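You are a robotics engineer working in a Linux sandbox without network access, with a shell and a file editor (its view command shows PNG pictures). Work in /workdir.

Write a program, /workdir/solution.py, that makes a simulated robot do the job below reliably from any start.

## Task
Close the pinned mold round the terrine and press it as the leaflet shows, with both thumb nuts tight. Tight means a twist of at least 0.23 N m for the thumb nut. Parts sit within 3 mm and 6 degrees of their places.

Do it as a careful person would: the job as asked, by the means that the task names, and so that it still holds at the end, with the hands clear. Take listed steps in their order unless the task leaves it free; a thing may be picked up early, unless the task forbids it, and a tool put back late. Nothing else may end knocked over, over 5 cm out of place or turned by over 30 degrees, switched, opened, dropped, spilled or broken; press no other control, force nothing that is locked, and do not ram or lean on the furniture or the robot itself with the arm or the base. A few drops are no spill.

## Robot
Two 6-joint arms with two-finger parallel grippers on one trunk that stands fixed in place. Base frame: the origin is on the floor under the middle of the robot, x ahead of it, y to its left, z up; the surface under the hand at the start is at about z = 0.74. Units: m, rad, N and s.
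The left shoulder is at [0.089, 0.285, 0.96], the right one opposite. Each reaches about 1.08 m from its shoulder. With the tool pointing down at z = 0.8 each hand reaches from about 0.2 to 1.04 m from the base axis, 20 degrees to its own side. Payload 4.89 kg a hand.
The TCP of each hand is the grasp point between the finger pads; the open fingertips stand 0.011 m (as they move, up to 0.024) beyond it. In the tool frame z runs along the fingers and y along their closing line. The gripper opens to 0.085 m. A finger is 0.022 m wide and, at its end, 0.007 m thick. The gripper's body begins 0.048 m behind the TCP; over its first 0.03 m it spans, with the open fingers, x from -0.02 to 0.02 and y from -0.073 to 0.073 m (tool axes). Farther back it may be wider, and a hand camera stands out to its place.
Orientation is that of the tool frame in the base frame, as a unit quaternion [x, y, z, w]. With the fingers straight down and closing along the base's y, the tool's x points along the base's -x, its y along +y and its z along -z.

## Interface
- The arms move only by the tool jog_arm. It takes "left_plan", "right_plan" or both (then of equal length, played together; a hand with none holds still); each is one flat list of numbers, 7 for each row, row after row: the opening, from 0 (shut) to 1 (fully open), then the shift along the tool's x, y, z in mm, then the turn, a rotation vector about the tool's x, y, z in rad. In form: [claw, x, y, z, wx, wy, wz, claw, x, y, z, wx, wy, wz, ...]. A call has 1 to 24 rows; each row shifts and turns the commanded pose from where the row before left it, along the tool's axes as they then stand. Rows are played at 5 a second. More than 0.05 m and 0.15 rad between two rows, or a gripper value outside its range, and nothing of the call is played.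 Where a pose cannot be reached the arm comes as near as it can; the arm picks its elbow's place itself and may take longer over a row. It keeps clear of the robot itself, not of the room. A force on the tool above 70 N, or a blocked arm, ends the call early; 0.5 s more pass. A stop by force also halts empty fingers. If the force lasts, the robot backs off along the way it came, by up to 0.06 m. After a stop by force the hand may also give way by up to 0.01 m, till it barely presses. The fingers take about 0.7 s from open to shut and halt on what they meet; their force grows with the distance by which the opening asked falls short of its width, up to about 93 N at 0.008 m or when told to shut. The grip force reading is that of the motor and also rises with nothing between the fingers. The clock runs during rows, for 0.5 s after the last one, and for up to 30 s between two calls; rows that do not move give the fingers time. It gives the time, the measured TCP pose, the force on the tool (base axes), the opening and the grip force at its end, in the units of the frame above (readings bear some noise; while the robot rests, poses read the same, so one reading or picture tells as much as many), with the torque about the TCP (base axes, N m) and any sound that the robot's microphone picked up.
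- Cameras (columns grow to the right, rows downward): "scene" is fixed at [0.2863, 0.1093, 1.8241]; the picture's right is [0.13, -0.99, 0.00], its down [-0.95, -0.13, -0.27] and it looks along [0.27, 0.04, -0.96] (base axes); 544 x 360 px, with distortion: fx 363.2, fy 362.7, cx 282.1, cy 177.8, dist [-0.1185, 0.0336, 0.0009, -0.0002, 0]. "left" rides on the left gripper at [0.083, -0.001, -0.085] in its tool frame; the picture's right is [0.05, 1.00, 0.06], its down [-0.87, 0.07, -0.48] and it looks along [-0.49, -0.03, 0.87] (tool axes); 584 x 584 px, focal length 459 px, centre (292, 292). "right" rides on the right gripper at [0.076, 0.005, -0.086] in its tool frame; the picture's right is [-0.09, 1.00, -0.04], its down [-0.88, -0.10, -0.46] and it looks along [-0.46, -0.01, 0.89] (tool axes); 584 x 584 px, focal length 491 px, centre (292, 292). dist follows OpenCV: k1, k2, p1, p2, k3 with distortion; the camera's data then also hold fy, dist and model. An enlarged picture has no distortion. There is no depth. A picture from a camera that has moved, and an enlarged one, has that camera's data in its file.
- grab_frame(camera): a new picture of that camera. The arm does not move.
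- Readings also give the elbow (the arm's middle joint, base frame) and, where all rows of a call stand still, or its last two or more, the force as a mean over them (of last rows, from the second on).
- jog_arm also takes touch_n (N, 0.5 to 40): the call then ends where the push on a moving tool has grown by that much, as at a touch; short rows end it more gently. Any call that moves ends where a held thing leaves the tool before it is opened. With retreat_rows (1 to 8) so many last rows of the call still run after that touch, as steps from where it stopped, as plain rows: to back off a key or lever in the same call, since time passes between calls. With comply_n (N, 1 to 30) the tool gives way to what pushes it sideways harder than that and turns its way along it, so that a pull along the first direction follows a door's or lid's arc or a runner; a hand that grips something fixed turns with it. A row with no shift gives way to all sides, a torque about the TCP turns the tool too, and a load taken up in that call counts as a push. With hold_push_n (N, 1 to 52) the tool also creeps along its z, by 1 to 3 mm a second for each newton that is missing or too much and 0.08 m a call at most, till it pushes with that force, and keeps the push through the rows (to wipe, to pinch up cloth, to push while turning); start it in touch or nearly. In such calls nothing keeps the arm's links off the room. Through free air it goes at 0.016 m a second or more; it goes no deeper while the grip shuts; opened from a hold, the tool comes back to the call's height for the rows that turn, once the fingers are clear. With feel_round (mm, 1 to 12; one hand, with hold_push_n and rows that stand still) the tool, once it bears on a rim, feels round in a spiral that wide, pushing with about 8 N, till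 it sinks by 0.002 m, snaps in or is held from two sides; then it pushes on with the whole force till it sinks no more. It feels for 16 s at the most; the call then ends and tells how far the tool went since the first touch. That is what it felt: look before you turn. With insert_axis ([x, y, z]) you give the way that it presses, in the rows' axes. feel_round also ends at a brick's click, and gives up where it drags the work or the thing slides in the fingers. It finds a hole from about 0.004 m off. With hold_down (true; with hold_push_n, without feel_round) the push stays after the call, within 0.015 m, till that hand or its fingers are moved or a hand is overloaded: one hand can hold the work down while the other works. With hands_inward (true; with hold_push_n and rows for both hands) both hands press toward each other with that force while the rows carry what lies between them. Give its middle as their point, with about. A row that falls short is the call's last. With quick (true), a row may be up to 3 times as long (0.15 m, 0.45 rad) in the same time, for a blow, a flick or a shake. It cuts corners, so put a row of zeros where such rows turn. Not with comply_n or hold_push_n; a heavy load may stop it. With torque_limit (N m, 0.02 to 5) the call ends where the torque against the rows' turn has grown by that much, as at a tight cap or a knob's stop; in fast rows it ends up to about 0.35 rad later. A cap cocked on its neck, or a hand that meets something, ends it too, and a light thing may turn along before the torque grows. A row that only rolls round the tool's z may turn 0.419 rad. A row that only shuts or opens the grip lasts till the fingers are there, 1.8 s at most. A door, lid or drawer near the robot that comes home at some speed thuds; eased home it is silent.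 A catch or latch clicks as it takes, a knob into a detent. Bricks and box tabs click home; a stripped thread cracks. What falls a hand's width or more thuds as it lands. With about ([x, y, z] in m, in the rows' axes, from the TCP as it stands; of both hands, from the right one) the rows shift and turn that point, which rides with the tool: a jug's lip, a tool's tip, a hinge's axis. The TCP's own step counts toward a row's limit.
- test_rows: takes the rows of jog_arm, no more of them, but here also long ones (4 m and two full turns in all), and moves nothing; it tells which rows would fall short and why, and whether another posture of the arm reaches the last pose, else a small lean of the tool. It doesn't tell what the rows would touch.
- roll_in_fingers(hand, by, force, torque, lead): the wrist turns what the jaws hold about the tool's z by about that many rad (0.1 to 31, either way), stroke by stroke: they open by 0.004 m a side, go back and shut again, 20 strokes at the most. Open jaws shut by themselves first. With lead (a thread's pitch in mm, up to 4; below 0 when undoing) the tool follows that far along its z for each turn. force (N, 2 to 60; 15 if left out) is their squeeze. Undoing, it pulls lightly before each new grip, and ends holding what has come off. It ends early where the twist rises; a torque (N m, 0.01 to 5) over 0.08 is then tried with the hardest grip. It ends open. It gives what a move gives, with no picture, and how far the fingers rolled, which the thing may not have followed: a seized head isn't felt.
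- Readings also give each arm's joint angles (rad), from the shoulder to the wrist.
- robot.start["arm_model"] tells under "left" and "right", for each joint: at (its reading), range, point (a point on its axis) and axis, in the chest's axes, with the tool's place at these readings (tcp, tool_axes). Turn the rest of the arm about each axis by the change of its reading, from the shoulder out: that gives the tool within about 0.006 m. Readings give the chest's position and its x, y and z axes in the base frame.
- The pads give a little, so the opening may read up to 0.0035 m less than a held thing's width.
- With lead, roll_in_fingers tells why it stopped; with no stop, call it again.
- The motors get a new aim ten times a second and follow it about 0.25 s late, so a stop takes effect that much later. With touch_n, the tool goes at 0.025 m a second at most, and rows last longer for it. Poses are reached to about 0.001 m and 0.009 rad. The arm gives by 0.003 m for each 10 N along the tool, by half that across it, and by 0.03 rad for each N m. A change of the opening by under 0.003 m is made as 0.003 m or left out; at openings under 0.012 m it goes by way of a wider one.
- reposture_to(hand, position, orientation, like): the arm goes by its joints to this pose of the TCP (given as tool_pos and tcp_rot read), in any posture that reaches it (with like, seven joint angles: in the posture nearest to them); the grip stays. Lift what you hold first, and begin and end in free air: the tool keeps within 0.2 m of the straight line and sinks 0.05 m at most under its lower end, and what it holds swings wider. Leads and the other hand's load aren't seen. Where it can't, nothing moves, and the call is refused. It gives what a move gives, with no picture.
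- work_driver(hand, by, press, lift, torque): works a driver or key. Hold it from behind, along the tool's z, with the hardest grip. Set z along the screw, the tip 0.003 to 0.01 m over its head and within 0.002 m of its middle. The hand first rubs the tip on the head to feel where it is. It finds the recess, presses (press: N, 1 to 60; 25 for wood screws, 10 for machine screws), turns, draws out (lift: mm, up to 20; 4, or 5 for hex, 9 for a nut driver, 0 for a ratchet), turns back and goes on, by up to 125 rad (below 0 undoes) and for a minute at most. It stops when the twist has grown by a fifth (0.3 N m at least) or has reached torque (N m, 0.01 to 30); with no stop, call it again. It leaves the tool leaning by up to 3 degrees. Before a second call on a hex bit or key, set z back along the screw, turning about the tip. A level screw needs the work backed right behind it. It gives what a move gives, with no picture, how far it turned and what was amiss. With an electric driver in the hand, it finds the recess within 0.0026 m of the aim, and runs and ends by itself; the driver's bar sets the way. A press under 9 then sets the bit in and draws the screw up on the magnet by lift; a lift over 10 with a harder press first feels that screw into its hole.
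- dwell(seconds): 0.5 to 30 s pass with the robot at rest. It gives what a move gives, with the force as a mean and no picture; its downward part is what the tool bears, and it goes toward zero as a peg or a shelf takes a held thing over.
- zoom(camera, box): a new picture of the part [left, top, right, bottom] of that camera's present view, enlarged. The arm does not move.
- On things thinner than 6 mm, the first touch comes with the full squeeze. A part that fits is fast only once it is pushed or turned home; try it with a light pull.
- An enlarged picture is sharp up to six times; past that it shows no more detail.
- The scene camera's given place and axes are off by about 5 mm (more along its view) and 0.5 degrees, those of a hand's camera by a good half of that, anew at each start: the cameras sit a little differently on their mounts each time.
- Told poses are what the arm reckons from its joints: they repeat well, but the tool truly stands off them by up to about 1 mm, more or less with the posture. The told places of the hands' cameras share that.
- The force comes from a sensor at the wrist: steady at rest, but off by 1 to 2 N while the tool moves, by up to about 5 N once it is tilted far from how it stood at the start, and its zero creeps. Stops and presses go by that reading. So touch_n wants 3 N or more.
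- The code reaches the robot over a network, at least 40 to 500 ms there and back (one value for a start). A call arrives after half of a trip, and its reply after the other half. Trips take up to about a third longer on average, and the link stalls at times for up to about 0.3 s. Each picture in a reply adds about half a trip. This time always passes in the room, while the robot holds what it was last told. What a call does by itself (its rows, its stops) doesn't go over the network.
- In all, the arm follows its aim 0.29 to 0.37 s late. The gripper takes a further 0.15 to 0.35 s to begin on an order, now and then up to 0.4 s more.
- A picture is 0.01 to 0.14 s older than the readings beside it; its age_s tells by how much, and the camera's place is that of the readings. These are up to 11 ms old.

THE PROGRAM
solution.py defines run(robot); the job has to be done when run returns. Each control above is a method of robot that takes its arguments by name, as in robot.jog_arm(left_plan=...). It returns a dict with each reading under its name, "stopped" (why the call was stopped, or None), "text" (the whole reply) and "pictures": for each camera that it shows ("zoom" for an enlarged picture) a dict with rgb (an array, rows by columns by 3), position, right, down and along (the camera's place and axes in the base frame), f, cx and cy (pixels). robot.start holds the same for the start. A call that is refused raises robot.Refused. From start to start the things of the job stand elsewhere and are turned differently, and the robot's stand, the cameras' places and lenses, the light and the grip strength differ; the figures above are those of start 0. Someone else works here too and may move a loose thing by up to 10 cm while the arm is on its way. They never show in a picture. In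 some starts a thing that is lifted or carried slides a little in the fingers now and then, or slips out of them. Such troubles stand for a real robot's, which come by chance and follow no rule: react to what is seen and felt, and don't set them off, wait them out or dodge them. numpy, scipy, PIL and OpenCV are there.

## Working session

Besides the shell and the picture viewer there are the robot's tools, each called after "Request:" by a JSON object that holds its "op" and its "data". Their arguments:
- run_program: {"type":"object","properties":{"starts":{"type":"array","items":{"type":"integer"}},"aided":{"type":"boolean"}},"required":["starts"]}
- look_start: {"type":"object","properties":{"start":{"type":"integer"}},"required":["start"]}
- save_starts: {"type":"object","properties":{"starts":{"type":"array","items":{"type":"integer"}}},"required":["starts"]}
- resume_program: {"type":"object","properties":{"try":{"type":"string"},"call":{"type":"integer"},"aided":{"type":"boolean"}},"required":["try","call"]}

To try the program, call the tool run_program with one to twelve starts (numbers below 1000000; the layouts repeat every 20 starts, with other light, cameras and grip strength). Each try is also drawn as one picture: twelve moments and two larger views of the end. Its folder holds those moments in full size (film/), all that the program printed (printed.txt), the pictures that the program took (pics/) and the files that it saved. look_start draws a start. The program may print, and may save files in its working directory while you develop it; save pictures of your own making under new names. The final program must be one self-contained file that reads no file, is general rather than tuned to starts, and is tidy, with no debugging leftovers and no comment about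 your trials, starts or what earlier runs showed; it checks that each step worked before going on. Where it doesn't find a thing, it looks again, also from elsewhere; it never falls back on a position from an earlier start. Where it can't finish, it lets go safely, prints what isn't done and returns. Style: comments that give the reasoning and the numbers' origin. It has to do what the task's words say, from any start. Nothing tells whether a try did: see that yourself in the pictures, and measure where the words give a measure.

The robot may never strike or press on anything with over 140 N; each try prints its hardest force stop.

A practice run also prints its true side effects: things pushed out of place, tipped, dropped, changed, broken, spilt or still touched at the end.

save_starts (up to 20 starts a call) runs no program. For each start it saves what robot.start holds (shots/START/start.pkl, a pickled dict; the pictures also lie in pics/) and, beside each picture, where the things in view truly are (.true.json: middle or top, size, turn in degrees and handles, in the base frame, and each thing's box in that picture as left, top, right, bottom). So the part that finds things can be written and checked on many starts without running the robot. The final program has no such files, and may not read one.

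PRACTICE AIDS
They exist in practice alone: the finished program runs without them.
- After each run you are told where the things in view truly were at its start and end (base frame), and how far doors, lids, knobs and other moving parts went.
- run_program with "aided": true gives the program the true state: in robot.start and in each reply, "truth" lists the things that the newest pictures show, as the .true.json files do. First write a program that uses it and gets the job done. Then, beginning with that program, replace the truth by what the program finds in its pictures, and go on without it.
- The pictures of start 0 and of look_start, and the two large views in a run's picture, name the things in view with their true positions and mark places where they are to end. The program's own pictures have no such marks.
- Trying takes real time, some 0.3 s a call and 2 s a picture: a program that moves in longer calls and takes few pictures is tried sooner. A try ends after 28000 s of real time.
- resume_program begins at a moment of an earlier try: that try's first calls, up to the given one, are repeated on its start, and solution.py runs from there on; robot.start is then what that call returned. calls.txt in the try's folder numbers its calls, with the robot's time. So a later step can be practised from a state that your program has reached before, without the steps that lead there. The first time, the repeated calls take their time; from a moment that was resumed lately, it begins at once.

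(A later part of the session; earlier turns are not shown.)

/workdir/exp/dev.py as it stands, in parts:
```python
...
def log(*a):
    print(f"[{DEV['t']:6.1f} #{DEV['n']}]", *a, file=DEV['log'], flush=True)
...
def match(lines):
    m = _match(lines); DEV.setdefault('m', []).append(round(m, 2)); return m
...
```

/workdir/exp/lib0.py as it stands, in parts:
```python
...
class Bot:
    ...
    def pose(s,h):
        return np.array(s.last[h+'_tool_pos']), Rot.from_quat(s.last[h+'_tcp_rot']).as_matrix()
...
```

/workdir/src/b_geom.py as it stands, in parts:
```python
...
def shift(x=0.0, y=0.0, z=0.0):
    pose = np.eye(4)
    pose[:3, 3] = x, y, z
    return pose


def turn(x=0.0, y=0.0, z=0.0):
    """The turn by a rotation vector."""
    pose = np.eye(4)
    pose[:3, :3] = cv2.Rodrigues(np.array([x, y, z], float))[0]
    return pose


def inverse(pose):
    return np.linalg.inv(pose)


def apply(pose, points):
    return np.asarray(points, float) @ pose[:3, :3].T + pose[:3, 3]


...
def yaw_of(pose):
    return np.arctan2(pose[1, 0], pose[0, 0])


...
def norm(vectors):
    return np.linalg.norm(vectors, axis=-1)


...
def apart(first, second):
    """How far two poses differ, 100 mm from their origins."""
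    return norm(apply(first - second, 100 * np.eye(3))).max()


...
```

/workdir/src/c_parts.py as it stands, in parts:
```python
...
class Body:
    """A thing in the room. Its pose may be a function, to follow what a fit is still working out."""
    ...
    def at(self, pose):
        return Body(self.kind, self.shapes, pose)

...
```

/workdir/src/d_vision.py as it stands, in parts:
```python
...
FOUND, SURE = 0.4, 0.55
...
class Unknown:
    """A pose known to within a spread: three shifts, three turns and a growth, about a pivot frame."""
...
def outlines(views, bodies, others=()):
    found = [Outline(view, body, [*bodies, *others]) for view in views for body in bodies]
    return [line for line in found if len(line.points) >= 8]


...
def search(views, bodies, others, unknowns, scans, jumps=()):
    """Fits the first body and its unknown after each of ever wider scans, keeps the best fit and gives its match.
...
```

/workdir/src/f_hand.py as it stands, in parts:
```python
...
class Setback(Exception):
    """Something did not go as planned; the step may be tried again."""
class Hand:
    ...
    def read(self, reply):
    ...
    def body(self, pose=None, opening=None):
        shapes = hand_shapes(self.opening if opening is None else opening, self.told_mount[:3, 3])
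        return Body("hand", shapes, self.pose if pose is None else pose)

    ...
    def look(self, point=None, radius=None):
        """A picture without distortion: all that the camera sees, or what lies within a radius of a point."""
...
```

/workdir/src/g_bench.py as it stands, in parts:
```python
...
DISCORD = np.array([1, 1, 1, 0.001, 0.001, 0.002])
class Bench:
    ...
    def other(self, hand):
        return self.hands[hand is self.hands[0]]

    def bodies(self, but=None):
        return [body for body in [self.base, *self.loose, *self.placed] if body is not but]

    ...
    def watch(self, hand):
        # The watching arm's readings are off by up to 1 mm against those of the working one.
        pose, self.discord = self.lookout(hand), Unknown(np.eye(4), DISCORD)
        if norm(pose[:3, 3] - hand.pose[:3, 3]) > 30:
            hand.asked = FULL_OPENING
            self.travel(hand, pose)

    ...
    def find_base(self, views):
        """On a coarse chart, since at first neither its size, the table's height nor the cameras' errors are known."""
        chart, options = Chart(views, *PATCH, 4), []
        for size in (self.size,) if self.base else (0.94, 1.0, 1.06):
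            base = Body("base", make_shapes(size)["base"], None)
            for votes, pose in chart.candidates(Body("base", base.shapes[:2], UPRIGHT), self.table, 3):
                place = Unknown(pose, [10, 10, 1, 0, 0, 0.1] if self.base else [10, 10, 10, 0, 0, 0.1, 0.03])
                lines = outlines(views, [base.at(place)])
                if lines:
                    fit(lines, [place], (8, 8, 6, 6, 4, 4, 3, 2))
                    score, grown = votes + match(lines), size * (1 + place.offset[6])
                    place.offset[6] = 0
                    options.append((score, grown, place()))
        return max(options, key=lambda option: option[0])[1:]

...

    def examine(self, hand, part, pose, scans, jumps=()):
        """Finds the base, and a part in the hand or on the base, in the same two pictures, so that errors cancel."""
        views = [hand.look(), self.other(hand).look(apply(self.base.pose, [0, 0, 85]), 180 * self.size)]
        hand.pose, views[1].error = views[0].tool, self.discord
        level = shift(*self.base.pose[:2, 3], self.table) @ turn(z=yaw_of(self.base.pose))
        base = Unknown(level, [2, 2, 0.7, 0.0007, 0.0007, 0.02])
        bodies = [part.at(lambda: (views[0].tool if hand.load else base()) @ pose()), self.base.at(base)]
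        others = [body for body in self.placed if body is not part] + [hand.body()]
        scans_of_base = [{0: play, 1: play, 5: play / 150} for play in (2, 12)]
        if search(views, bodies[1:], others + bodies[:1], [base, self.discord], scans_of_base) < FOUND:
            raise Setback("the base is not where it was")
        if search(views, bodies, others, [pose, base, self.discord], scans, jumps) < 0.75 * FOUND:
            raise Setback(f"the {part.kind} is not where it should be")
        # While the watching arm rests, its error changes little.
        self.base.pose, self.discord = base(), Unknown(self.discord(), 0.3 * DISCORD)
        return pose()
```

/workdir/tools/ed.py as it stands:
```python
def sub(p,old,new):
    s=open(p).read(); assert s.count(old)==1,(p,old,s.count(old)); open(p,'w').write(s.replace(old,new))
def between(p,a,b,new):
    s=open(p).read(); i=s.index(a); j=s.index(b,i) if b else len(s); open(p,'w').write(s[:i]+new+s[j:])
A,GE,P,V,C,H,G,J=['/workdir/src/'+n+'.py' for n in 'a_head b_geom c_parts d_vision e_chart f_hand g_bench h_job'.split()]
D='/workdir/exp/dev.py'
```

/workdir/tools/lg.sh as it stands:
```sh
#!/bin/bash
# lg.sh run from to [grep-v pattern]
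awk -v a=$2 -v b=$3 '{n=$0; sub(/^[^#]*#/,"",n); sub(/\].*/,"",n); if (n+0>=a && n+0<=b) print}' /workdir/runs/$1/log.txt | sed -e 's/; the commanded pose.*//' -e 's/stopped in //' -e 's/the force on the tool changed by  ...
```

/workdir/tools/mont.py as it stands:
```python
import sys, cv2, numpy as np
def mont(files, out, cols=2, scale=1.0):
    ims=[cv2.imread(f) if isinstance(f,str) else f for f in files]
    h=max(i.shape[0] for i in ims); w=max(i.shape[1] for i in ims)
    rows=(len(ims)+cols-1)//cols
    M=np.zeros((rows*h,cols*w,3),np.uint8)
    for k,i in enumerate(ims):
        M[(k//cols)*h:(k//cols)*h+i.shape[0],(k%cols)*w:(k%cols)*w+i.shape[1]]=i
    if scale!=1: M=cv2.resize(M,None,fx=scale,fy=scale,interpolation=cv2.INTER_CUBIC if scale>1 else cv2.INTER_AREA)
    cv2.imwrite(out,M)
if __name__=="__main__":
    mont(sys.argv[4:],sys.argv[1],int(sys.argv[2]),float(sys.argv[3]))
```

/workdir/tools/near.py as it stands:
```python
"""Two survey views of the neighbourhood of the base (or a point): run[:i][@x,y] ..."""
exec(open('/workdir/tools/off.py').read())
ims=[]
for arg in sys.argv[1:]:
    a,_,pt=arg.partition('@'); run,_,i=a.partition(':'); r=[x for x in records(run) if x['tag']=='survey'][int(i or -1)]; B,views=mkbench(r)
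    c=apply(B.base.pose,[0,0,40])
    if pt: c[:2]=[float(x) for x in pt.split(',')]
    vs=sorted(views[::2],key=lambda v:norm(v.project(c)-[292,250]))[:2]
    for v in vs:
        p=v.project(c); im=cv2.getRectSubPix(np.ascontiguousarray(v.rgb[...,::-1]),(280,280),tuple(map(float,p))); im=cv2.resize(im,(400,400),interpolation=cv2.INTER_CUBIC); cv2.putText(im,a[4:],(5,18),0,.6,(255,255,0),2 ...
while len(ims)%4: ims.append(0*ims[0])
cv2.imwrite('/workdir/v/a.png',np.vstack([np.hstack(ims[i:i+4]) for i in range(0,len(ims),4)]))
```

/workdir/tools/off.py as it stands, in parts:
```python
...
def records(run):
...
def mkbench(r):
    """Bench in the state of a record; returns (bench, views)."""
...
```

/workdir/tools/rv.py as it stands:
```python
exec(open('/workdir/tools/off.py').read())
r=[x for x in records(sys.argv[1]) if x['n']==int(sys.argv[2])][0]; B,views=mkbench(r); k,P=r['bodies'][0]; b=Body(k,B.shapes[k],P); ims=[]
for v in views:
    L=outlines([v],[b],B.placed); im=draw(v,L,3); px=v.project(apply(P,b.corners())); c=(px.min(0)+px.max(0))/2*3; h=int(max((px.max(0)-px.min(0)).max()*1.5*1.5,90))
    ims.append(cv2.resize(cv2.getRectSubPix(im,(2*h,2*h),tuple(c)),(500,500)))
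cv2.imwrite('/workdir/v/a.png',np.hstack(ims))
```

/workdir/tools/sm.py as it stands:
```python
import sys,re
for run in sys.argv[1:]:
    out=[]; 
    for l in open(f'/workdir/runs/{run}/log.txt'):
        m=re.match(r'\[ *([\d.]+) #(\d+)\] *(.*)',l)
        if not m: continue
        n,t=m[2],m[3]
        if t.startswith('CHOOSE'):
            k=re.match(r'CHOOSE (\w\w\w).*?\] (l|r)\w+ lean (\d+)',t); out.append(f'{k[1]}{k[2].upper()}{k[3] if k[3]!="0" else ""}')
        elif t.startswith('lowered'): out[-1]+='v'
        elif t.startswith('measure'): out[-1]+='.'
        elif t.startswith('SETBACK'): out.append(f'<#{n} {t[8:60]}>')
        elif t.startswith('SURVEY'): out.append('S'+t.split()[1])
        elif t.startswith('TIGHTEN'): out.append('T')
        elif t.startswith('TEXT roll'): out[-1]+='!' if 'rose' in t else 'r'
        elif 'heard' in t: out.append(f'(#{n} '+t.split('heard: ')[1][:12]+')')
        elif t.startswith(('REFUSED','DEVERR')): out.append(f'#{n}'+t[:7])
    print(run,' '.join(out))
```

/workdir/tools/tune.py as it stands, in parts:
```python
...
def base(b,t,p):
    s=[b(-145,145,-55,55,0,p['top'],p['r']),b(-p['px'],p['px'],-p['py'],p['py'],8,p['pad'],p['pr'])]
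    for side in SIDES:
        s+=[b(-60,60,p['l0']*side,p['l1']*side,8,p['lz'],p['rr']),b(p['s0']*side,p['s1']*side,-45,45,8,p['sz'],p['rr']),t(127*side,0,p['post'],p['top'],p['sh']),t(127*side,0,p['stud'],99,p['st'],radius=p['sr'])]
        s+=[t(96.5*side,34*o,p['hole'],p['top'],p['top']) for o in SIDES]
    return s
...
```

```bash
cd /workdir && head -c 300000 runs/022_start6/log.txt | awk '!/GIVEUP/ || !n++' | head -n -1 > /tmp/l6 && mv /tmp/l6 runs/022_start6/log.txt; sed -i "/if kind == 'pin': return/d" exp/drop2.py; python3 tools/sm.py 022_start6; df -h /workdir | tail -1; tools/lg.sh 022_start0 240 420 | grep -E "lowered|INSPECT|CHOOSE" | sed -e 's/dbase.*OFF//' | cut -c1-110; tools/lg.sh 022_start2 330 338 | grep -vE "go |SURVEY" | cut -c1-150
```

```text
022_start6 S16 terR...v lonL..v lonL...v shoR10...v shoL20..v pinR...v pinR (#216 thud) <#218 test drop pin> S10 pinR..v pinR (#313 thud) <#315 test drop pin> S9 pinL88 <#390 the fingers did not close on the pin> S9 pinL10..v S8 <#527 no pin was found that a hand can get at> S8 S8 <#627 no pin was found that a hand can get at> S8 S8 <#727 no pin was found that a hand can get at> S8 S8 <#827 no pin was found that a hand can get at> S8 <#877 GIVEUP pin>
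/dev/vda        252G   11G   71G  13% /
[#249] lowered (0, 0) [0.7 -0.8]
[#253] INSPECT short wall  [-0.1 -0.6 -0 ] [4 1 -4] sh195:0.64 ba181:0.83 sh173:0.63 ba330:0.74 [0.76, 0.76, 0
[#255] CHOOSE short wall [765 388 740] left lean 10 at [3 -35 74] goal [-101 0 10]
[#273] lowered (0, 0) [6.72 66.03]
[#278] lowered (0, 0) [7.66 65.99]
[#283] lowered (0, 0.8) [8.35 66.01]
[#288] lowered (0, -0.8) [6.44 66.15]
[#293] lowered (0.8, 0) [7.11 65.74]
[#298] lowered (-0.8, 0) [7.43 65.73]
[#303] lowered (0, 1.5) [9.75 65.75]
[#311] lowered (0, -1.5) [5.96 65.73]
[#316] lowered (1.5, 0) [6.83 65.88]
[#321] lowered (-1.5, 0) [7.63 65.68]
[#391] CHOOSE short wall [764 388 739] left lean 10 at [3 35 74] goal [-101 0 10]
[#409] lowered (0, 0) [7.4 65.9]
[#414] lowered (0, 0) [7.1 65.62]
[#419] lowered (0, 0.8) [7.49 65.95]
[#332] CHOOSE long wall [548 -108 754] right lean 90 at [94 27 15] goal [98 -3 300]
[#336] confirm long wall [-0.6 -2.4 1.4] [-22 2 1] z 4.5 lo167:0.63 lo141:0.81
[#337] feel r [587 -21 840] err [1.3 0.5 41.9] [0 6 -3] F [0.1 -0.4 -0.1] w 37.6 TOUCH
[#337] SETBACK the right hand met something on its way
[#338] open_to 44.6 -> 44.9 F [-0.1 -0.5 0.1]
```

```bash
cd /workdir && export OMP_NUM_THREADS=1; tools/lg.sh 022_start0 266 284 | grep -vE "go |SURVEY" | cut -c1-200; tools/lg.sh 022_start0 419 430 | grep -E "lowered|INSPECT|feel" | sed -e 's/dbase.*OFF//' | cut -c1-110; cat > tools/walls.py <<'E'
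exec(open('/workdir/tools/off.py').read())
for arg in sys.argv[1:]:
    run,_,ns=arg.partition(':')
    for r in records(run):
        if r['tag'] not in('mshort wall','ishort wall') or ns and str(r['n']) not in ns.split(','): continue
        B,views=mkbench(r); held=Body('short wall',B.shapes['short wall'],r['bodies'][0][1]); out=[]; e=np.sign(r['goal'][0,3])
        for w in [p for p in B.placed if p.kind=='long wall']:
            U=Unknown(w.pose,[1,1.5,.5,.03,.003,.01]); m=search(views,[w.at(U)],B.bodies(w)+[held],[U],[{1:1.5,5:.01}])
            P=inverse(B.base.pose)@U(); s=np.sign(P[0,0])*e; c=apply(P,B.size*np.array([[87*s,0,0],[87*s,0,62]])); out.append(((np.abs(c[:,1])-34*B.size).round(1),round(c[1,0]*e-87*B.size,1),round(m,2)))
        print(run,r['n'],r['tag'][0],*[f'foot/top out {a} x {b} m {c} |' for a,b,c in out])
E
python3 tools/walls.py 022_start0:248,253,272,282,320,408,423,428; python3 tools/rv.py 022_start0 277
```

```text
[#266] measure short wall dbase [1.1 -0.2 0.1] [0 -0 -5] dpart [0.1 -0 -0.5] [1 -0 2] OFF [-0.5 1.5 159.2] [-1 3 8] sh270:0.62 ba187:0.36 sh203:0.62 ba534:0.73 [0.62, 0.62, 0.62, 0.61, 0.6]
[#267] feel l [370 60 900] err [-1 -0.7 1.4] [-8 0 -2] F [-0.2 -0.4 -0.4] w 16.8 
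[#269] measure short wall dbase [0.3 -0.2 0.1] [-0 0 -0] dpart [-0.4 -0 0.5] [-1 2 -2] OFF [1.7 -0.4 73.9] [5 -1 3] sh272:0.67 ba118:0.28 sh177:0.70 ba540:0.73 [0.66, 0.66, 0.69, 0.69, 0.69]
[#270] feel l [372 60 900] err [0.6 -0.4 0.8] [2 -1 -5] F [0.3 -1.2 -0.8] w 16.8 
[#272] measure short wall dbase [0.1 -0.1 0 ] [0 -0 -0] dpart [0.2 -0 -0.2] [1 -1 -1] OFF [-0.2 0.1 73.4] [-4 3 -7] sh272:0.65 ba137:0.38 sh178:0.70 ba540:0.72 [0.66, 0.66, 0.67, 0.67, 0.67]
[#273] feel l [376 55 894] err [5.1 -5.3 49.6] [50 51 -1] F [-0.9 -0.7 1.1] w 16.8 TOUCH
[#273] lowered (0, 0) [6.72 66.03]
[#275] feel l [371 61 900] err [-0.2 -0.1 0.6] [3 1 6] F [-0.7 -0.6 -0.8] w 16.8 
[#277] measure short wall dbase [-0.1 0.1 0.2] [0 0 -0] dpart [-0.1 -0 0.2] [-0 1 -3] OFF [-0.6 -0.7 72.9] [-6 4 9] sh270:0.67 ba116:0.29 sh180:0.66 ba541:0.72 [0.65, 0.66, 0.66, 0.66, 0.66]
[#278] feel l [377 55 895] err [6 -5.9 49.6] [51 52 -2] F [0 -0.3 2.4] w 16.8 TOUCH
[#278] lowered (0, 0) [7.66 65.99]
[#280] feel l [371 60 899] err [-0.4 -0.5 -0.8] [6 -4 -0] F [-0.1 -0.2 0 ] w 16.8 
[#282] measure short wall dbase [-0 0.1 -0.1] [0 -0 -0] dpart [0.2 -0.1 -0.3] [0 -2 -2] OFF [-0.3 -0.4 72.4] [-5 6 -2] sh271:0.65 ba118:0.31 sh178:0.66 ba538:0.73 [0.66, 0.66, 0.65, 0.65, 0.65]
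[#283] feel l [377 55 894] err [6.3 -5.4 49.5] [53 48 1] F [-0.7 -0.1 2.4] w 16.8 TOUCH
[#283] lowered (0, 0.8) [8.35 66.01]
[#419] feel l [420 4 888] err [5.3 -4.7 44.4] [55 50 1] F [0.1 -0.5 1.3] w 16.8 TOUCH
[#419] lowered (0, 0.8) [7.49 65.95]
[#421] feel l [415 9 898] err [0 -0.5 0.6] [1 4 -2] F [-0.5 0.1 -0.1] w 16.8 
[#425] feel l [414 10 844] err [0.3 -0.1 0.2] [-2 -4 6] F [-0.7 -0.4 0.3] w 16.8 
[#426] feel l [414 10 823] err [-0.4 0.4 3.5] [-4 4 -4] F [0.3 0 0.7] w 16.8 TOUCH
[#426] lowered (0, -0.8) [1.37 -1.51]
[#430] INSPECT short wall  [0.2 -0.5 -0.2] [-5 -3 -3] sh158:0.59 ba198:0.66 sh166:0.64 ba511:0.72 [0.7, 0.7, 0
022_start0 253 i foot/top out [-0.2  0.2] x 0.2 m 0.67 | foot/top out [ 0.4 -0.1] x -0.3 m 0.79 |
022_start0 272 m foot/top out [-0.4 -0.3] x -0.4 m 0.58 | foot/top out [-1.1 -0.6] x 0.3 m 0.62 |
022_start0 282 m foot/top out [-0.6 -0.4] x -0.4 m 0.6 | foot/top out [-1.  -0.6] x 0.4 m 0.63 |
022_start0 320 m foot/top out [-0.5 -0.2] x -0.5 m 0.6 | foot/top out [-1.1 -0.8] x 0.3 m 0.63 |
022_start0 408 m foot/top out [2.6 2.8] x -0.1 m 0.69 | foot/top out [-2.7 -2.7] x 0.2 m 0.66 |
022_start0 423 m foot/top out [1.2 0.8] x -0.2 m 0.68 | foot/top out [-1.3 -1.2] x 0.3 m 0.66 |
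```

View /workdir/v/a.png

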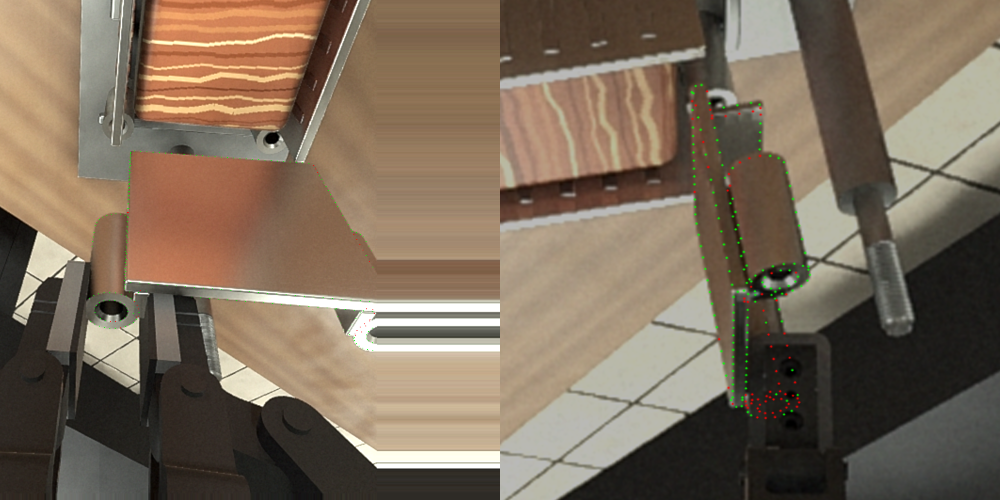

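```bash
cd /workdir && python3 -c "
import cv2,numpy as np
cv2.imwrite('v/a.png',np.hstack([cv2.resize(cv2.imread(f'runs/022_start0/o{n}_mshortwall.jpg')[:400,92:492],(600,600)) for n in (277,408)]))"; tools/lg.sh 022_start0 400 409 | grep -E "measure" | cut -c1-200;  grep -h "measure" runs/019_*/log.txt runs/016_*/log.txt runs/022_*/log.txt | python3 -c "
import sys,re,collections,numpy as np
D=collections.defaultdict(list)
for l in sys.stdin:
    k=re.search(r'measure (.*?) dbase',l)[1]; b=re.findall(r'ba(\d+):([\d.]+)',l)
    if k=='bar': b=b[1::2]
    if len(b)==2: D[k].append((int(b[0][0]),float(b[0][1])))
for k,v in D.items(): v=np.array(v); print(k,len(v),np.percentile(v[:,0],[0,10,50]),np.percentile(v[:,1],[0,3,10,50]).round(2))
"
```

```text
[#402] measure short wall dbase [0.8 -1.5 -0.8] [0 -0 7] dpart [-0.6 -0.1 0.2] [5 1 11] OFF [0.5 -5.2 158.6] [-6 1 -21] sh324:0.67 ba164:0.33 sh133:0.71 ba538:0.73 [0.64, 0.64, 0.68, 0.68, 0.68]
[#405] measure short wall dbase [0.1 0.2 0.2] [0 0 -0] dpart [0.3 -0.1 -0.4] [1 -2 8] OFF [-0.5 1.6 72.4] [10 1 -0] sh326:0.63 ba122:0.27 sh90:0.64 ba522:0.74 [0.65, 0.65, 0.63, 0.63, 0.63]
[#408] measure short wall dbase [-0 0.1 0.2] [-0 0 -0] dpart [-0.1 -0.2 0.2] [3 1 9] OFF [-0.1 -0.6 72.9] [-3 -1 -1] sh319:0.66 ba126:0.30 sh88:0.69 ba523:0.73 [0.64, 0.64, 0.67, 0.67, 0.67]Traceback (most recent call last):
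  File "<string>", line 5, in <module>
    k=re.search(r'measure (.*?) dbase',l)[1]; b=re.findall(r'ba(\d+):([\d.]+)',l)
      ~~~~~~~~~~~~~~~~~~~~~~~~~~~~~~~~~~~^^^
TypeError: 'NoneType' object is not subscriptable
```

View /workdir/v/a.png

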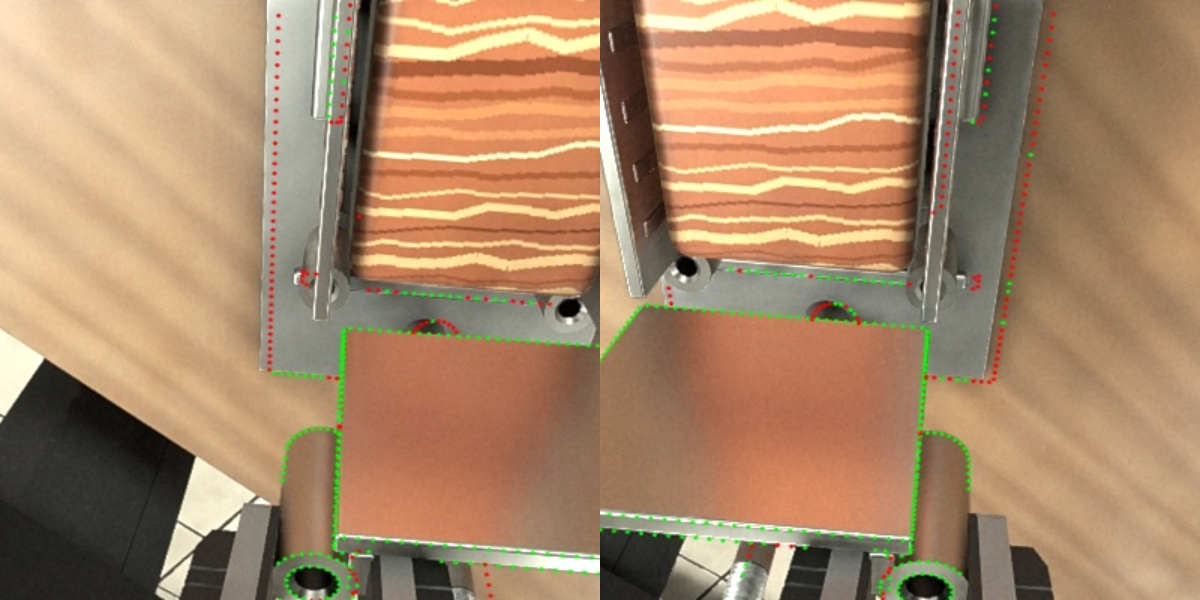

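```bash
cd /workdir && cat > tools/basem.py <<'E'
import sys,re,collections,glob,numpy as np
D=collections.defaultdict(list); low=collections.Counter()
for f in sorted(sum([glob.glob(f'/workdir/runs/{p}*/log.txt') for p in sys.argv[1:]],[])):
  for l in open(f):
    k=re.search(r'#(\d+)\]\s+(measure|INSPECT) (.*?) dbase',l)
    if not k: continue
    b=re.findall(r'ba(\d+):([\d.]+)',l)
    if k[3]=='bar': b=b[1::2]
    if len(b)==2:
        D[k[2][0]+k[3]].append((int(b[0][0]),float(b[0][1]),float(b[1][1])))
        if min(float(b[0][1]),float(b[1][1]))<0.5: low[f.split('/')[3],k[2][0]+k[3][:3]]+=1
for k,v in sorted(D.items()): v=np.array(v); print(k,len(v),np.percentile(v[:,0],[0,50]),np.percentile(v[:,1],[0,3,10,50]).round(2),np.percentile(v[:,2],[0,10,50]).round(2))
print(dict(low))
E
python3 tools/basem.py 016 019 020 021 022; grep CAL runs/022_start0/log.txt runs/020_start0/log.txt | cut -c1-250 | sed 's/  */ /g'
```

```text
Ibar 13 [116. 126.] [0.77 0.78 0.81 0.86] [0.62 0.66 0.69]
Ilong wall 51 [155. 258.] [0.59 0.64 0.71 0.81] [0.57 0.65 0.71]
Inut 99 [ 84. 225.] [0.57 0.68 0.71 0.79] [0.59 0.65 0.69]
Ipin 75 [235. 285.] [0.66 0.71 0.75 0.8 ] [0.58 0.65 0.7 ]
Iplate 16 [162.  201.5] [0.76 0.77 0.79 0.86] [0.65 0.66 0.7 ]
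Ishort wall 45 [180. 224.] [0.66 0.72 0.74 0.8 ] [0.57 0.66 0.71]
Ispacer 27 [ 94. 233.] [0.67 0.69 0.7  0.77] [0.57 0.64 0.71]
Iterrine 30 [382. 482.] [0.75 0.76 0.77 0.82] [0.66 0.67 0.72]
mbar 44 [103. 118.] [0.33 0.33 0.36 0.92] [0.63 0.67 0.72]
mlong wall 137 [ 91. 174.] [0.44 0.55 0.66 0.79] [0.57 0.65 0.71]
mnut 52 [ 82. 211.] [0.56 0.65 0.69 0.78] [0.61 0.65 0.68]
mpin 224 [211. 270.] [0.66 0.72 0.75 0.8 ] [0.57 0.64 0.72]
mplate 23 [ 8. 67.] [0.42 0.5  0.75 0.91] [0.65 0.66 0.69]
mshort wall 115 [ 89. 186.] [0.27 0.29 0.34 0.76] [0.54 0.65 0.72]
mspacer 54 [ 95.  239.5] [0.58 0.68 0.7  0.77] [0.57 0.64 0.7 ]
mterrine 65 [15. 93.] [0.71 0.76 0.78 0.92] [0.64 0.66 0.72]
{('020_start8', 'mlon'): 2, ('022_start0', 'msho'): 19, ('022_start0', 'mpla'): 1, ('022_start7', 'mbar'): 8}
runs/022_start0/log.txt:[ 81.1 #64] CAL size 1.0489 base [469.4 104.6 739. ] [ 1. 1. 720.] [array([-0.31, -1.2 , 5.98]), array([-0.57, -0.8 , -6.1 ])] ba863:0.79 ba863:0.79 ba858:0.74 ba848:0.78 ba895:0.67 ba936:0.69 pa152:0.96 pa152:0.95 pa156:
runs/020_start0/log.txt:[ 84.5 #65] CAL size 1.0488 base [469.4 104.7 739.1] [ 1. 1. 720.] [array([-0.3 , -1.21, 5.98]), array([-0.56, -0.88, -6.07])] ba863:0.79 ba863:0.81 ba860:0.76 ba845:0.79 ba895:0.69 ba935:0.71 pa152:0.95 pa152:0.95 pa156:
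```

```bash
cd /workdir && export OMP_NUM_THREADS=1; cat > tools/disc.py <<'E'
exec(open('/workdir/tools/off.py').read())
for arg in sys.argv[1:]:
    run,_,ns=arg.partition(':')
    for r in records(run):
        if r['tag'][0] not in 'mi' or str(r['n']) not in ns.split(','): continue
        B,views=mkbench(r); k,P=r['bodies'][0]; held=Body(k,B.shapes[k],P); s=f"{r['n']} {r['tag'][:4]} est {B.base.pose[:3,3].round(1)} {yaw_of(B.base.pose)*1000:.0f} err {views[1].error()[:3,3].round(1)}"
        for v in views:
            v.error=Unknown(np.eye(4),0); U=Unknown(B.base.pose,[3,3,1,.0007,.0007,.02]); m=search([v],[B.base.at(U)],B.placed+[held],[U],[{0:2,1:2,5:.01},{0:6,1:6,5:.02}])
            s+=f" | {v.hand.name[0]} {U()[:3,3].round(1)} {yaw_of(U())*1000:.0f} m{m:.2f}"
        print(s,views[1].tool[:3,3].round())
E
grep -E "measure|INSPECT" runs/022_start7/log.txt | sed 's/.*#\([0-9]*\)\] *\(.\)[A-Za-z]* \(...\).*/\1\2\3/' | tr '\n' ' ' | cut -c180-420; echo; python3 tools/disc.py 022_start0:137,253,266,277,408,430
```

```text
214mpin 220Ipin 231mpin 234mpin 242Ipin 254mpin 257mpin 265Ipin 427mbar 430mbar 433mbar 439mbar 445mbar 451mbar 457mbar 463mbar 469mbar 475mbar 480mbar 485mbar 582mbar 585mbar 591Ibar 897mnut 900mnut 910Inut 

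137 ilon est [469.3 105.2 739. ] 719 err [-0.3  0.3  0.8] | l [469.4 105.3 739.1] 719 m0.63 | r [469.6 104.2 739.1] 719 m0.74 [ 644. -140. 1074.]
253 isho est [470.3 102.7 740.5] 728 err [-0.6  0.3 -0.3] | r [470.  103.5 739.7] 722 m0.87 | l [469.3 104.2 740.1] 720 m0.72 [ 420.  400. 1081.]
266 msho est [471.3 103.3 740.6] 723 err [-0.4  0.5 -1.8] | l [469.2 105.5 739.8] 717 m0.77 | r [469.7 104.1 739.3] 720 m0.73 [ 645. -141. 1076.]
277 msho est [471.6 103.4 740.9] 722 err [-0.8  0.6 -2.1] | l [469.8 105.5 740.9] 717 m0.65 | r [469.6 104.  739.3] 720 m0.73 [ 645. -141. 1076.]
408 msho est [471.1 103.7 741.3] 723 err [-0.6  1.2 -1.7] | l [469.2 106.  740.1] 722 m0.73 | r [469.7 104.  739.3] 720 m0.72 [ 642. -141. 1078.]
430 isho est [469.8 105.6 740.7] 719 err [-0.7  1.8 -0.6] | l [469.2 105.7 739.7] 721 m0.71 | r [469.6 104.1 739.3] 719 m0.73 [ 642. -140. 1078.]
```

```bash
cd /workdir && export OMP_NUM_THREADS=1; python3 - <<'E'
exec(open('tools/ed.py').read())
sub(G,"if norm(pose[:3, 3] - hand.pose[:3, 3]) > 30:","if apart(pose, hand.pose) > 30:")
between(G,"    def examine(",None,'''    def locate_base(self, views, others):
        """Fits the base and the arms' discord to the working and the watching hand's views, and gives the base's unknown."""
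        level, options = shift(*self.base.pose[:2, 3], self.table) @ turn(z=yaw_of(self.base.pose)), []
        # The watcher sees far more of the base and may outvote the working hand, which then gets to lead.
        for leading, discord, plays in ((views, self.discord, (2, 12)), (views[:1], Unknown(np.eye(4), DISCORD), (2, 5))):
            base, views[1].error = Unknown(level, [2, 2, 0.7, 0.0007, 0.0007, 0.02]), discord
            bodies = [self.base.at(base)]
            search(leading, bodies, others, [base, discord], [{0: play, 1: play, 5: play / 150} for play in plays])
            search(views, bodies, others, [discord, base], [{0: play, 1: play} for play in (0.1, 3)])
            options.append(([match(outlines([view], bodies, others)) for view in views], base, discord))
            if min(options[-1][0]) > SURE:
                break
        matches, base, views[1].error = max(options, key=lambda option: sum(option[0]))
        if max(matches) < FOUND:
            raise Setback("the base is not where it was")
        return base

    def examine(self, hand, part, pose, scans, jumps=()):
        """Finds the base, and a part in the hand or on the base, in the same two pictures, so that errors cancel."""
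        views = [hand.look(), self.other(hand).look(apply(self.base.pose, [0, 0, 85]), 180 * self.size)]
        hand.pose, others = views[0].tool, [body for body in self.placed if body is not part] + [hand.body(views[0].tool)]
        base = self.locate_base(views, others + [part.at((hand.pose if hand.load else self.base.pose) @ pose())])
        bodies = [part.at(lambda: (hand.pose if hand.load else base()) @ pose()), self.base.at(base)]
        if search(views, bodies, others, [pose, base, views[1].error], scans, jumps) < 0.75 * FOUND:
            raise Setback(f"the {part.kind} is not where it should be")
        # While the watching arm rests, its error changes little.
        self.base.pose, self.discord = base(), Unknown(views[1].error(), 0.3 * DISCORD)
        return pose()
''')
E
cat > tools/lb.py <<'E'
exec(open('/workdir/tools/off.py').read())
for arg in sys.argv[1:]:
    run,_,ns=arg.partition(':'); R=records(run)
    for q,r in zip(R,R[1:]):
        if r['tag'][0] not in 'mi' or str(r['n']) not in ns.split(','): continue
        B,views=mkbench(r); k,P=r['bodies'][0]; held=Body(k,B.shapes[k],P); old=B.base.pose; B.base.pose=q['base']
        B.discord=Unknown(q['views'][1]['error'],.3*DISCORD) if q['tag'][0] in 'mi' else Unknown(np.eye(4),DISCORD); t0=time.time()
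        others=B.placed+[held,views[0].hand.body(views[0].tool,views[0].opening)]; U=B.locate_base(views,others)
        print(r['n'],r['tag'][:4],old[:3,3].round(1),'->',U()[:3,3].round(1),round(yaw_of(U())*1000),views[1].error()[:3,3].round(1),[round(match(outlines([v],[B.base.at(U)],others)),2) for v in views],round(time.time()-t0,1))
E
grep "measure plate" runs/022_start0/log.txt | cut -c1-16; python3 tools/lb.py 022_start0:137,266,277,402,408 022_start7:214,427,433,439,582
```

```text
[1167.9 #701]   
[1172.5 #704]   
137 ilon [469.3 105.2 739. ] -> [469.3 105.1 739. ] 719 [-0.2  0.3  0.8] [0.68, 0.74] 0.5
266 msho [471.3 103.3 740.6] -> [469.3 105.7 740.5] 718 [-0.3  1.5  0.5] [0.76, 0.76] 0.7
277 msho [471.6 103.4 740.9] -> [469.6 105.5 741. ] 718 [-0.5  1.7  0.1] [0.64, 0.76] 0.6
402 msho [471.3 103.5 740.9] -> [469.3 105.7 740.4] 719 [-0.5  1.5  0.7] [0.77, 0.76] 0.6
408 msho [471.1 103.7 741.3] -> [469.3 105.9 740.4] 720 [-0.5  1.6  0.8] [0.72, 0.76] 0.6
214 mpin [477.9  59.7 731.8] -> [477.9  59.7 731.8] 2948 [ 0.4 -1.  -0.4] [0.76, 0.73] 0.4
427 mbar [478.1  58.3 733.8] -> [478.6  59.9 733.7] 2947 [ 0.1  0.6 -1.3] [0.76, 0.73] 0.7
433 mbar [477.9  57.2 733.9] -> [478.6  60.  732.9] 2947 [ 0.1  0.1 -0.9] [0.93, 0.78] 0.7
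439 mbar [477.9  57.2 734.3] -> [478.7  60.  732.8] 2947 [ 0.1  0.  -0.8] [0.93, 0.78] 0.7
582 mbar [478.3  61.3 732.6] -> [478.2  61.3 732.8] 2948 [ 0.1  0.6 -1.4] [0.89, 0.67] 0.4
```

```bash
cd /workdir && export OMP_NUM_THREADS=1; python3 - <<'E'
exec(open('tools/ed.py').read())
sub(G,"[10, 10, 1, 0, 0, 0.1] if self.base","[10, 10, 0, 0, 0, 0.1] if self.base")
E
tools/lg.sh 022_start0 1222 1650 | grep -E "CHOOSE|confirm|feel|open_to|SURVEY" | sed 's/clutter.*nut/nut/' | cut -c1-130 | grep -v "^$" | sed -n '1,34p'; grep SURVEY runs/022_start7/log.txt | tail -2 | sed 's/.*cpu//'; grep SURVEY runs/022_start6/log.txt | tail -3 | sed 's/.*space//'; python3 tools/near.py 022_start0@670,-9 022_start7@369,148 022_start2@578,-50 022_start6
```

```text
[#1227] SURVEY 2 loose 3648 nut[672 241 14]
[#1229] CHOOSE nut [672 241 756] left lean 90 at [-11 11 9] goal [283 161 16]
[#1233] confirm nut [0.3 1.3 -0.5] [-2 13 28] z 15.0 nu92:0.76 nu63:0.64
[#1235] feel l [680 245 813] err [0 -0.4 -0.2] [1 -0 -3] F [-0.9 0.1 -0.7] w 26.4 
[#1236] confirm nut [0 0.5 0.2] [4 -3 23] z 15.4 nu94:0.73 nu91:0.62 nu135:0.79
[#1237] feel l [680 246 773] err [-0.3 0.8 0 ] [-2 3 2] F [-1 0.4 -0.1] w 26.4 
[#1238] open_to 0 -> 17.6 F [-1.1 0.3 0.1]
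[#1243] feel l [570 421 786] err [0 -0.6 1.5] [1 -3 -4] F [-0.5 1.6 -0.6] w 17.6 
[#1244] feel l [570 421 772] err [-0.5 -0.5 11.1] [1 5 -4] F [-0.4 1.7 -0.2] w 17.6 TOUCH
[#1245] open_to 24.8 -> 25.2 F [-0.2 1.4 -0.4]
[#1306] SURVEY 2 loose 3600 nut[579 412 14]
[#1365] SURVEY 2 loose 3534 nut[579 412 14]
[#1367] CHOOSE nut [579 412 756] left lean 90 at [-13 10 9] goal [67 -220 16]
[#1371] confirm nut [-0.1 0.8 0.2] [7 11 59] z 14.9 nu90:0.70 nu63:0.66
[#1373] feel l [579 420 812] err [-0.3 -0.6 -0.4] [1 1 -2] F [-0.8 0.2 -0.8] w 26.4 
[#1374] confirm nut [-0.4 1 0.5] [-6 3 25] z 15.9 nu92:0.68 nu80:0.53 nu109:0.75
[#1375] feel l [580 422 773] err [0.2 0.5 -0.1] [-2 -4 2] F [-1.1 0.1 -0.7] w 26.4 
[#1376] open_to 0 -> 18.0 F [-1.4 0.5 -1 ]
[#1381] feel l [664 -10 787] err [0.5 -2.2 1.1] [-4 4 -2] F [-1 1.2 -0.3] w 18.0 
[#1382] feel l [664 -8 774] err [0.3 -0.9 12 ] [6 -6 -2] F [-1.2 0.8 0.5] w 18.0 TOUCH
[#1383] open_to 25.0 -> 25.2 F [-0.9 0.7 -0.5]
[#1444] SURVEY 2 loose 3744 nut[669 -17 14]
[#1504] SURVEY 2 loose 3553 nut[668 -17 15]
[#1505] CHOOSE nut [668 -17 757] left lean 57 at [-17 0 19] goal [363 117 0]
[#1510] confirm nut [0.4 -0.4 -0.4] [-1 15 60] z 14.7 nu103:0.79 nu43:0.75
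[#1512] feel l [712 2 812] err [0.4 0.2 -0.1] [-1 -4 1] F [-1.7 -0.5 0.3] w 45.2 
[#1513] confirm nut [-0.7 0.1 0.1] [3 8 6] z 15.3 nu103:0.75 nu44:0.78 nu138:0.79
[#1514] feel l [684 2 776] err [4.8 0.1 6 ] [0 -1 -1] F [-2.1 0.8 1 ] w 45.2 TOUCH
[#1515] open_to 52.2 -> 52.4 F [-1.8 -0.6 1.9]
[#1576] SURVEY 2 loose 3515 nut[668 -17 16]
[#1635] SURVEY 2 loose 3795 nut[669 -17 15]
[#1636] CHOOSE nut [669 -17 756] left lean 57 at [-17 0 19] goal [363 116 0]
[#1640] confirm nut [-0.2 0.2 -0.6] [-1 11 52] z 15.0 nu103:0.79 nu52:0.76
[#1642] feel l [712 0 813] err [0.8 -1.6 0.7] [1 3 6] F [-1.2 -1.2 -0.3] w 45.2 
 14 rack[791.  27.  -2.] nut[368. 140.   5.]
 16 rack[791.  26.  -2.] nut[367. 140.   6.]
[750.  18.  -1.]
[750.  18.   0.]
[ 827. -315.    1.]Traceback (most recent call last):
  File "/workdir/tools/near.py", line 5, in <module>
    a,_,pt=arg.partition('@'); run,_,i=a.partition(':'); r=[x for x in records(run) if x['tag']=='survey'][int(i or -1)]; B,views=mkbench(r)
                                                                       ~~~~~~~^^^^^
  File "<string>", line 20, in records
FileNotFoundError: [Errno 2] No such file or directory: '/workdir/runs/022_start6/calls.txt'
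```

View /workdir/v/a.png

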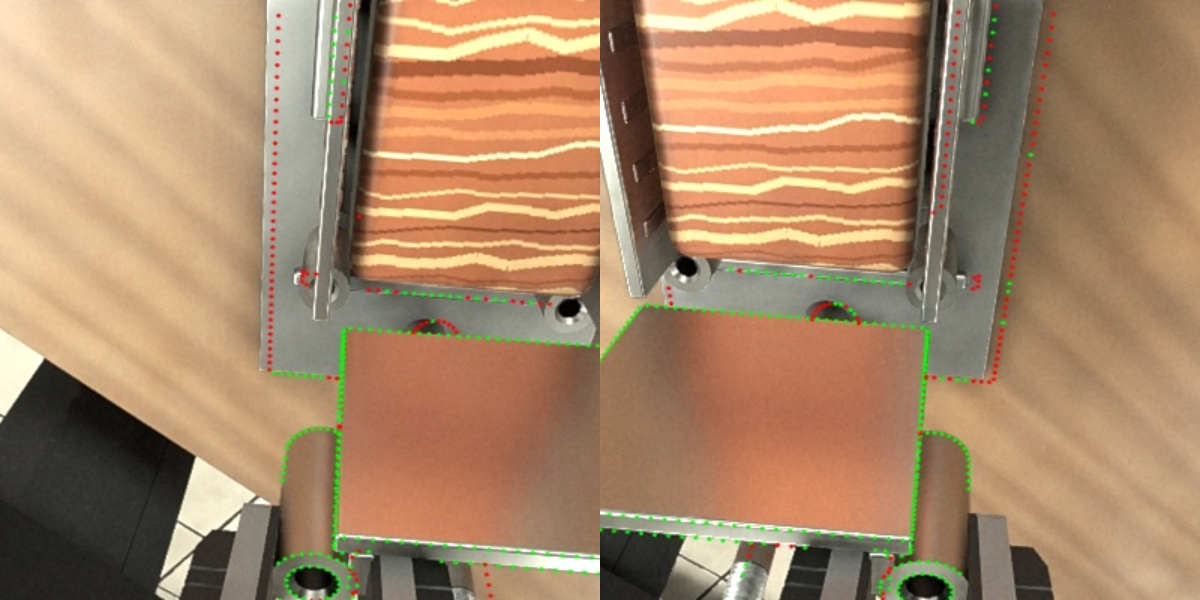

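```bash
cd /workdir && export OMP_NUM_THREADS=1; grep SURVEY runs/022_start6/log.txt | tail -3 | grep -o 'pin\[[^]]*\]'; grep CAL runs/022_start6/log.txt | cut -c1-90; sed -i 's/im=cv2.resize(im,(400,400)/im=cv2.resize(im,(330,330)/' tools/near.py; python3 tools/near.py 022_start7@369,148 022_start2@578,-50
```

```text
pin[ 629. -168.    4.]
pin[ 630. -168.    5.]
pin[ 629. -168.    3.]
[ 100.6 #65] CAL size 1.0369 base [558.8 -58.9 743.6] [  -0.    1. 1619.] [array([ 2.2 , -
```

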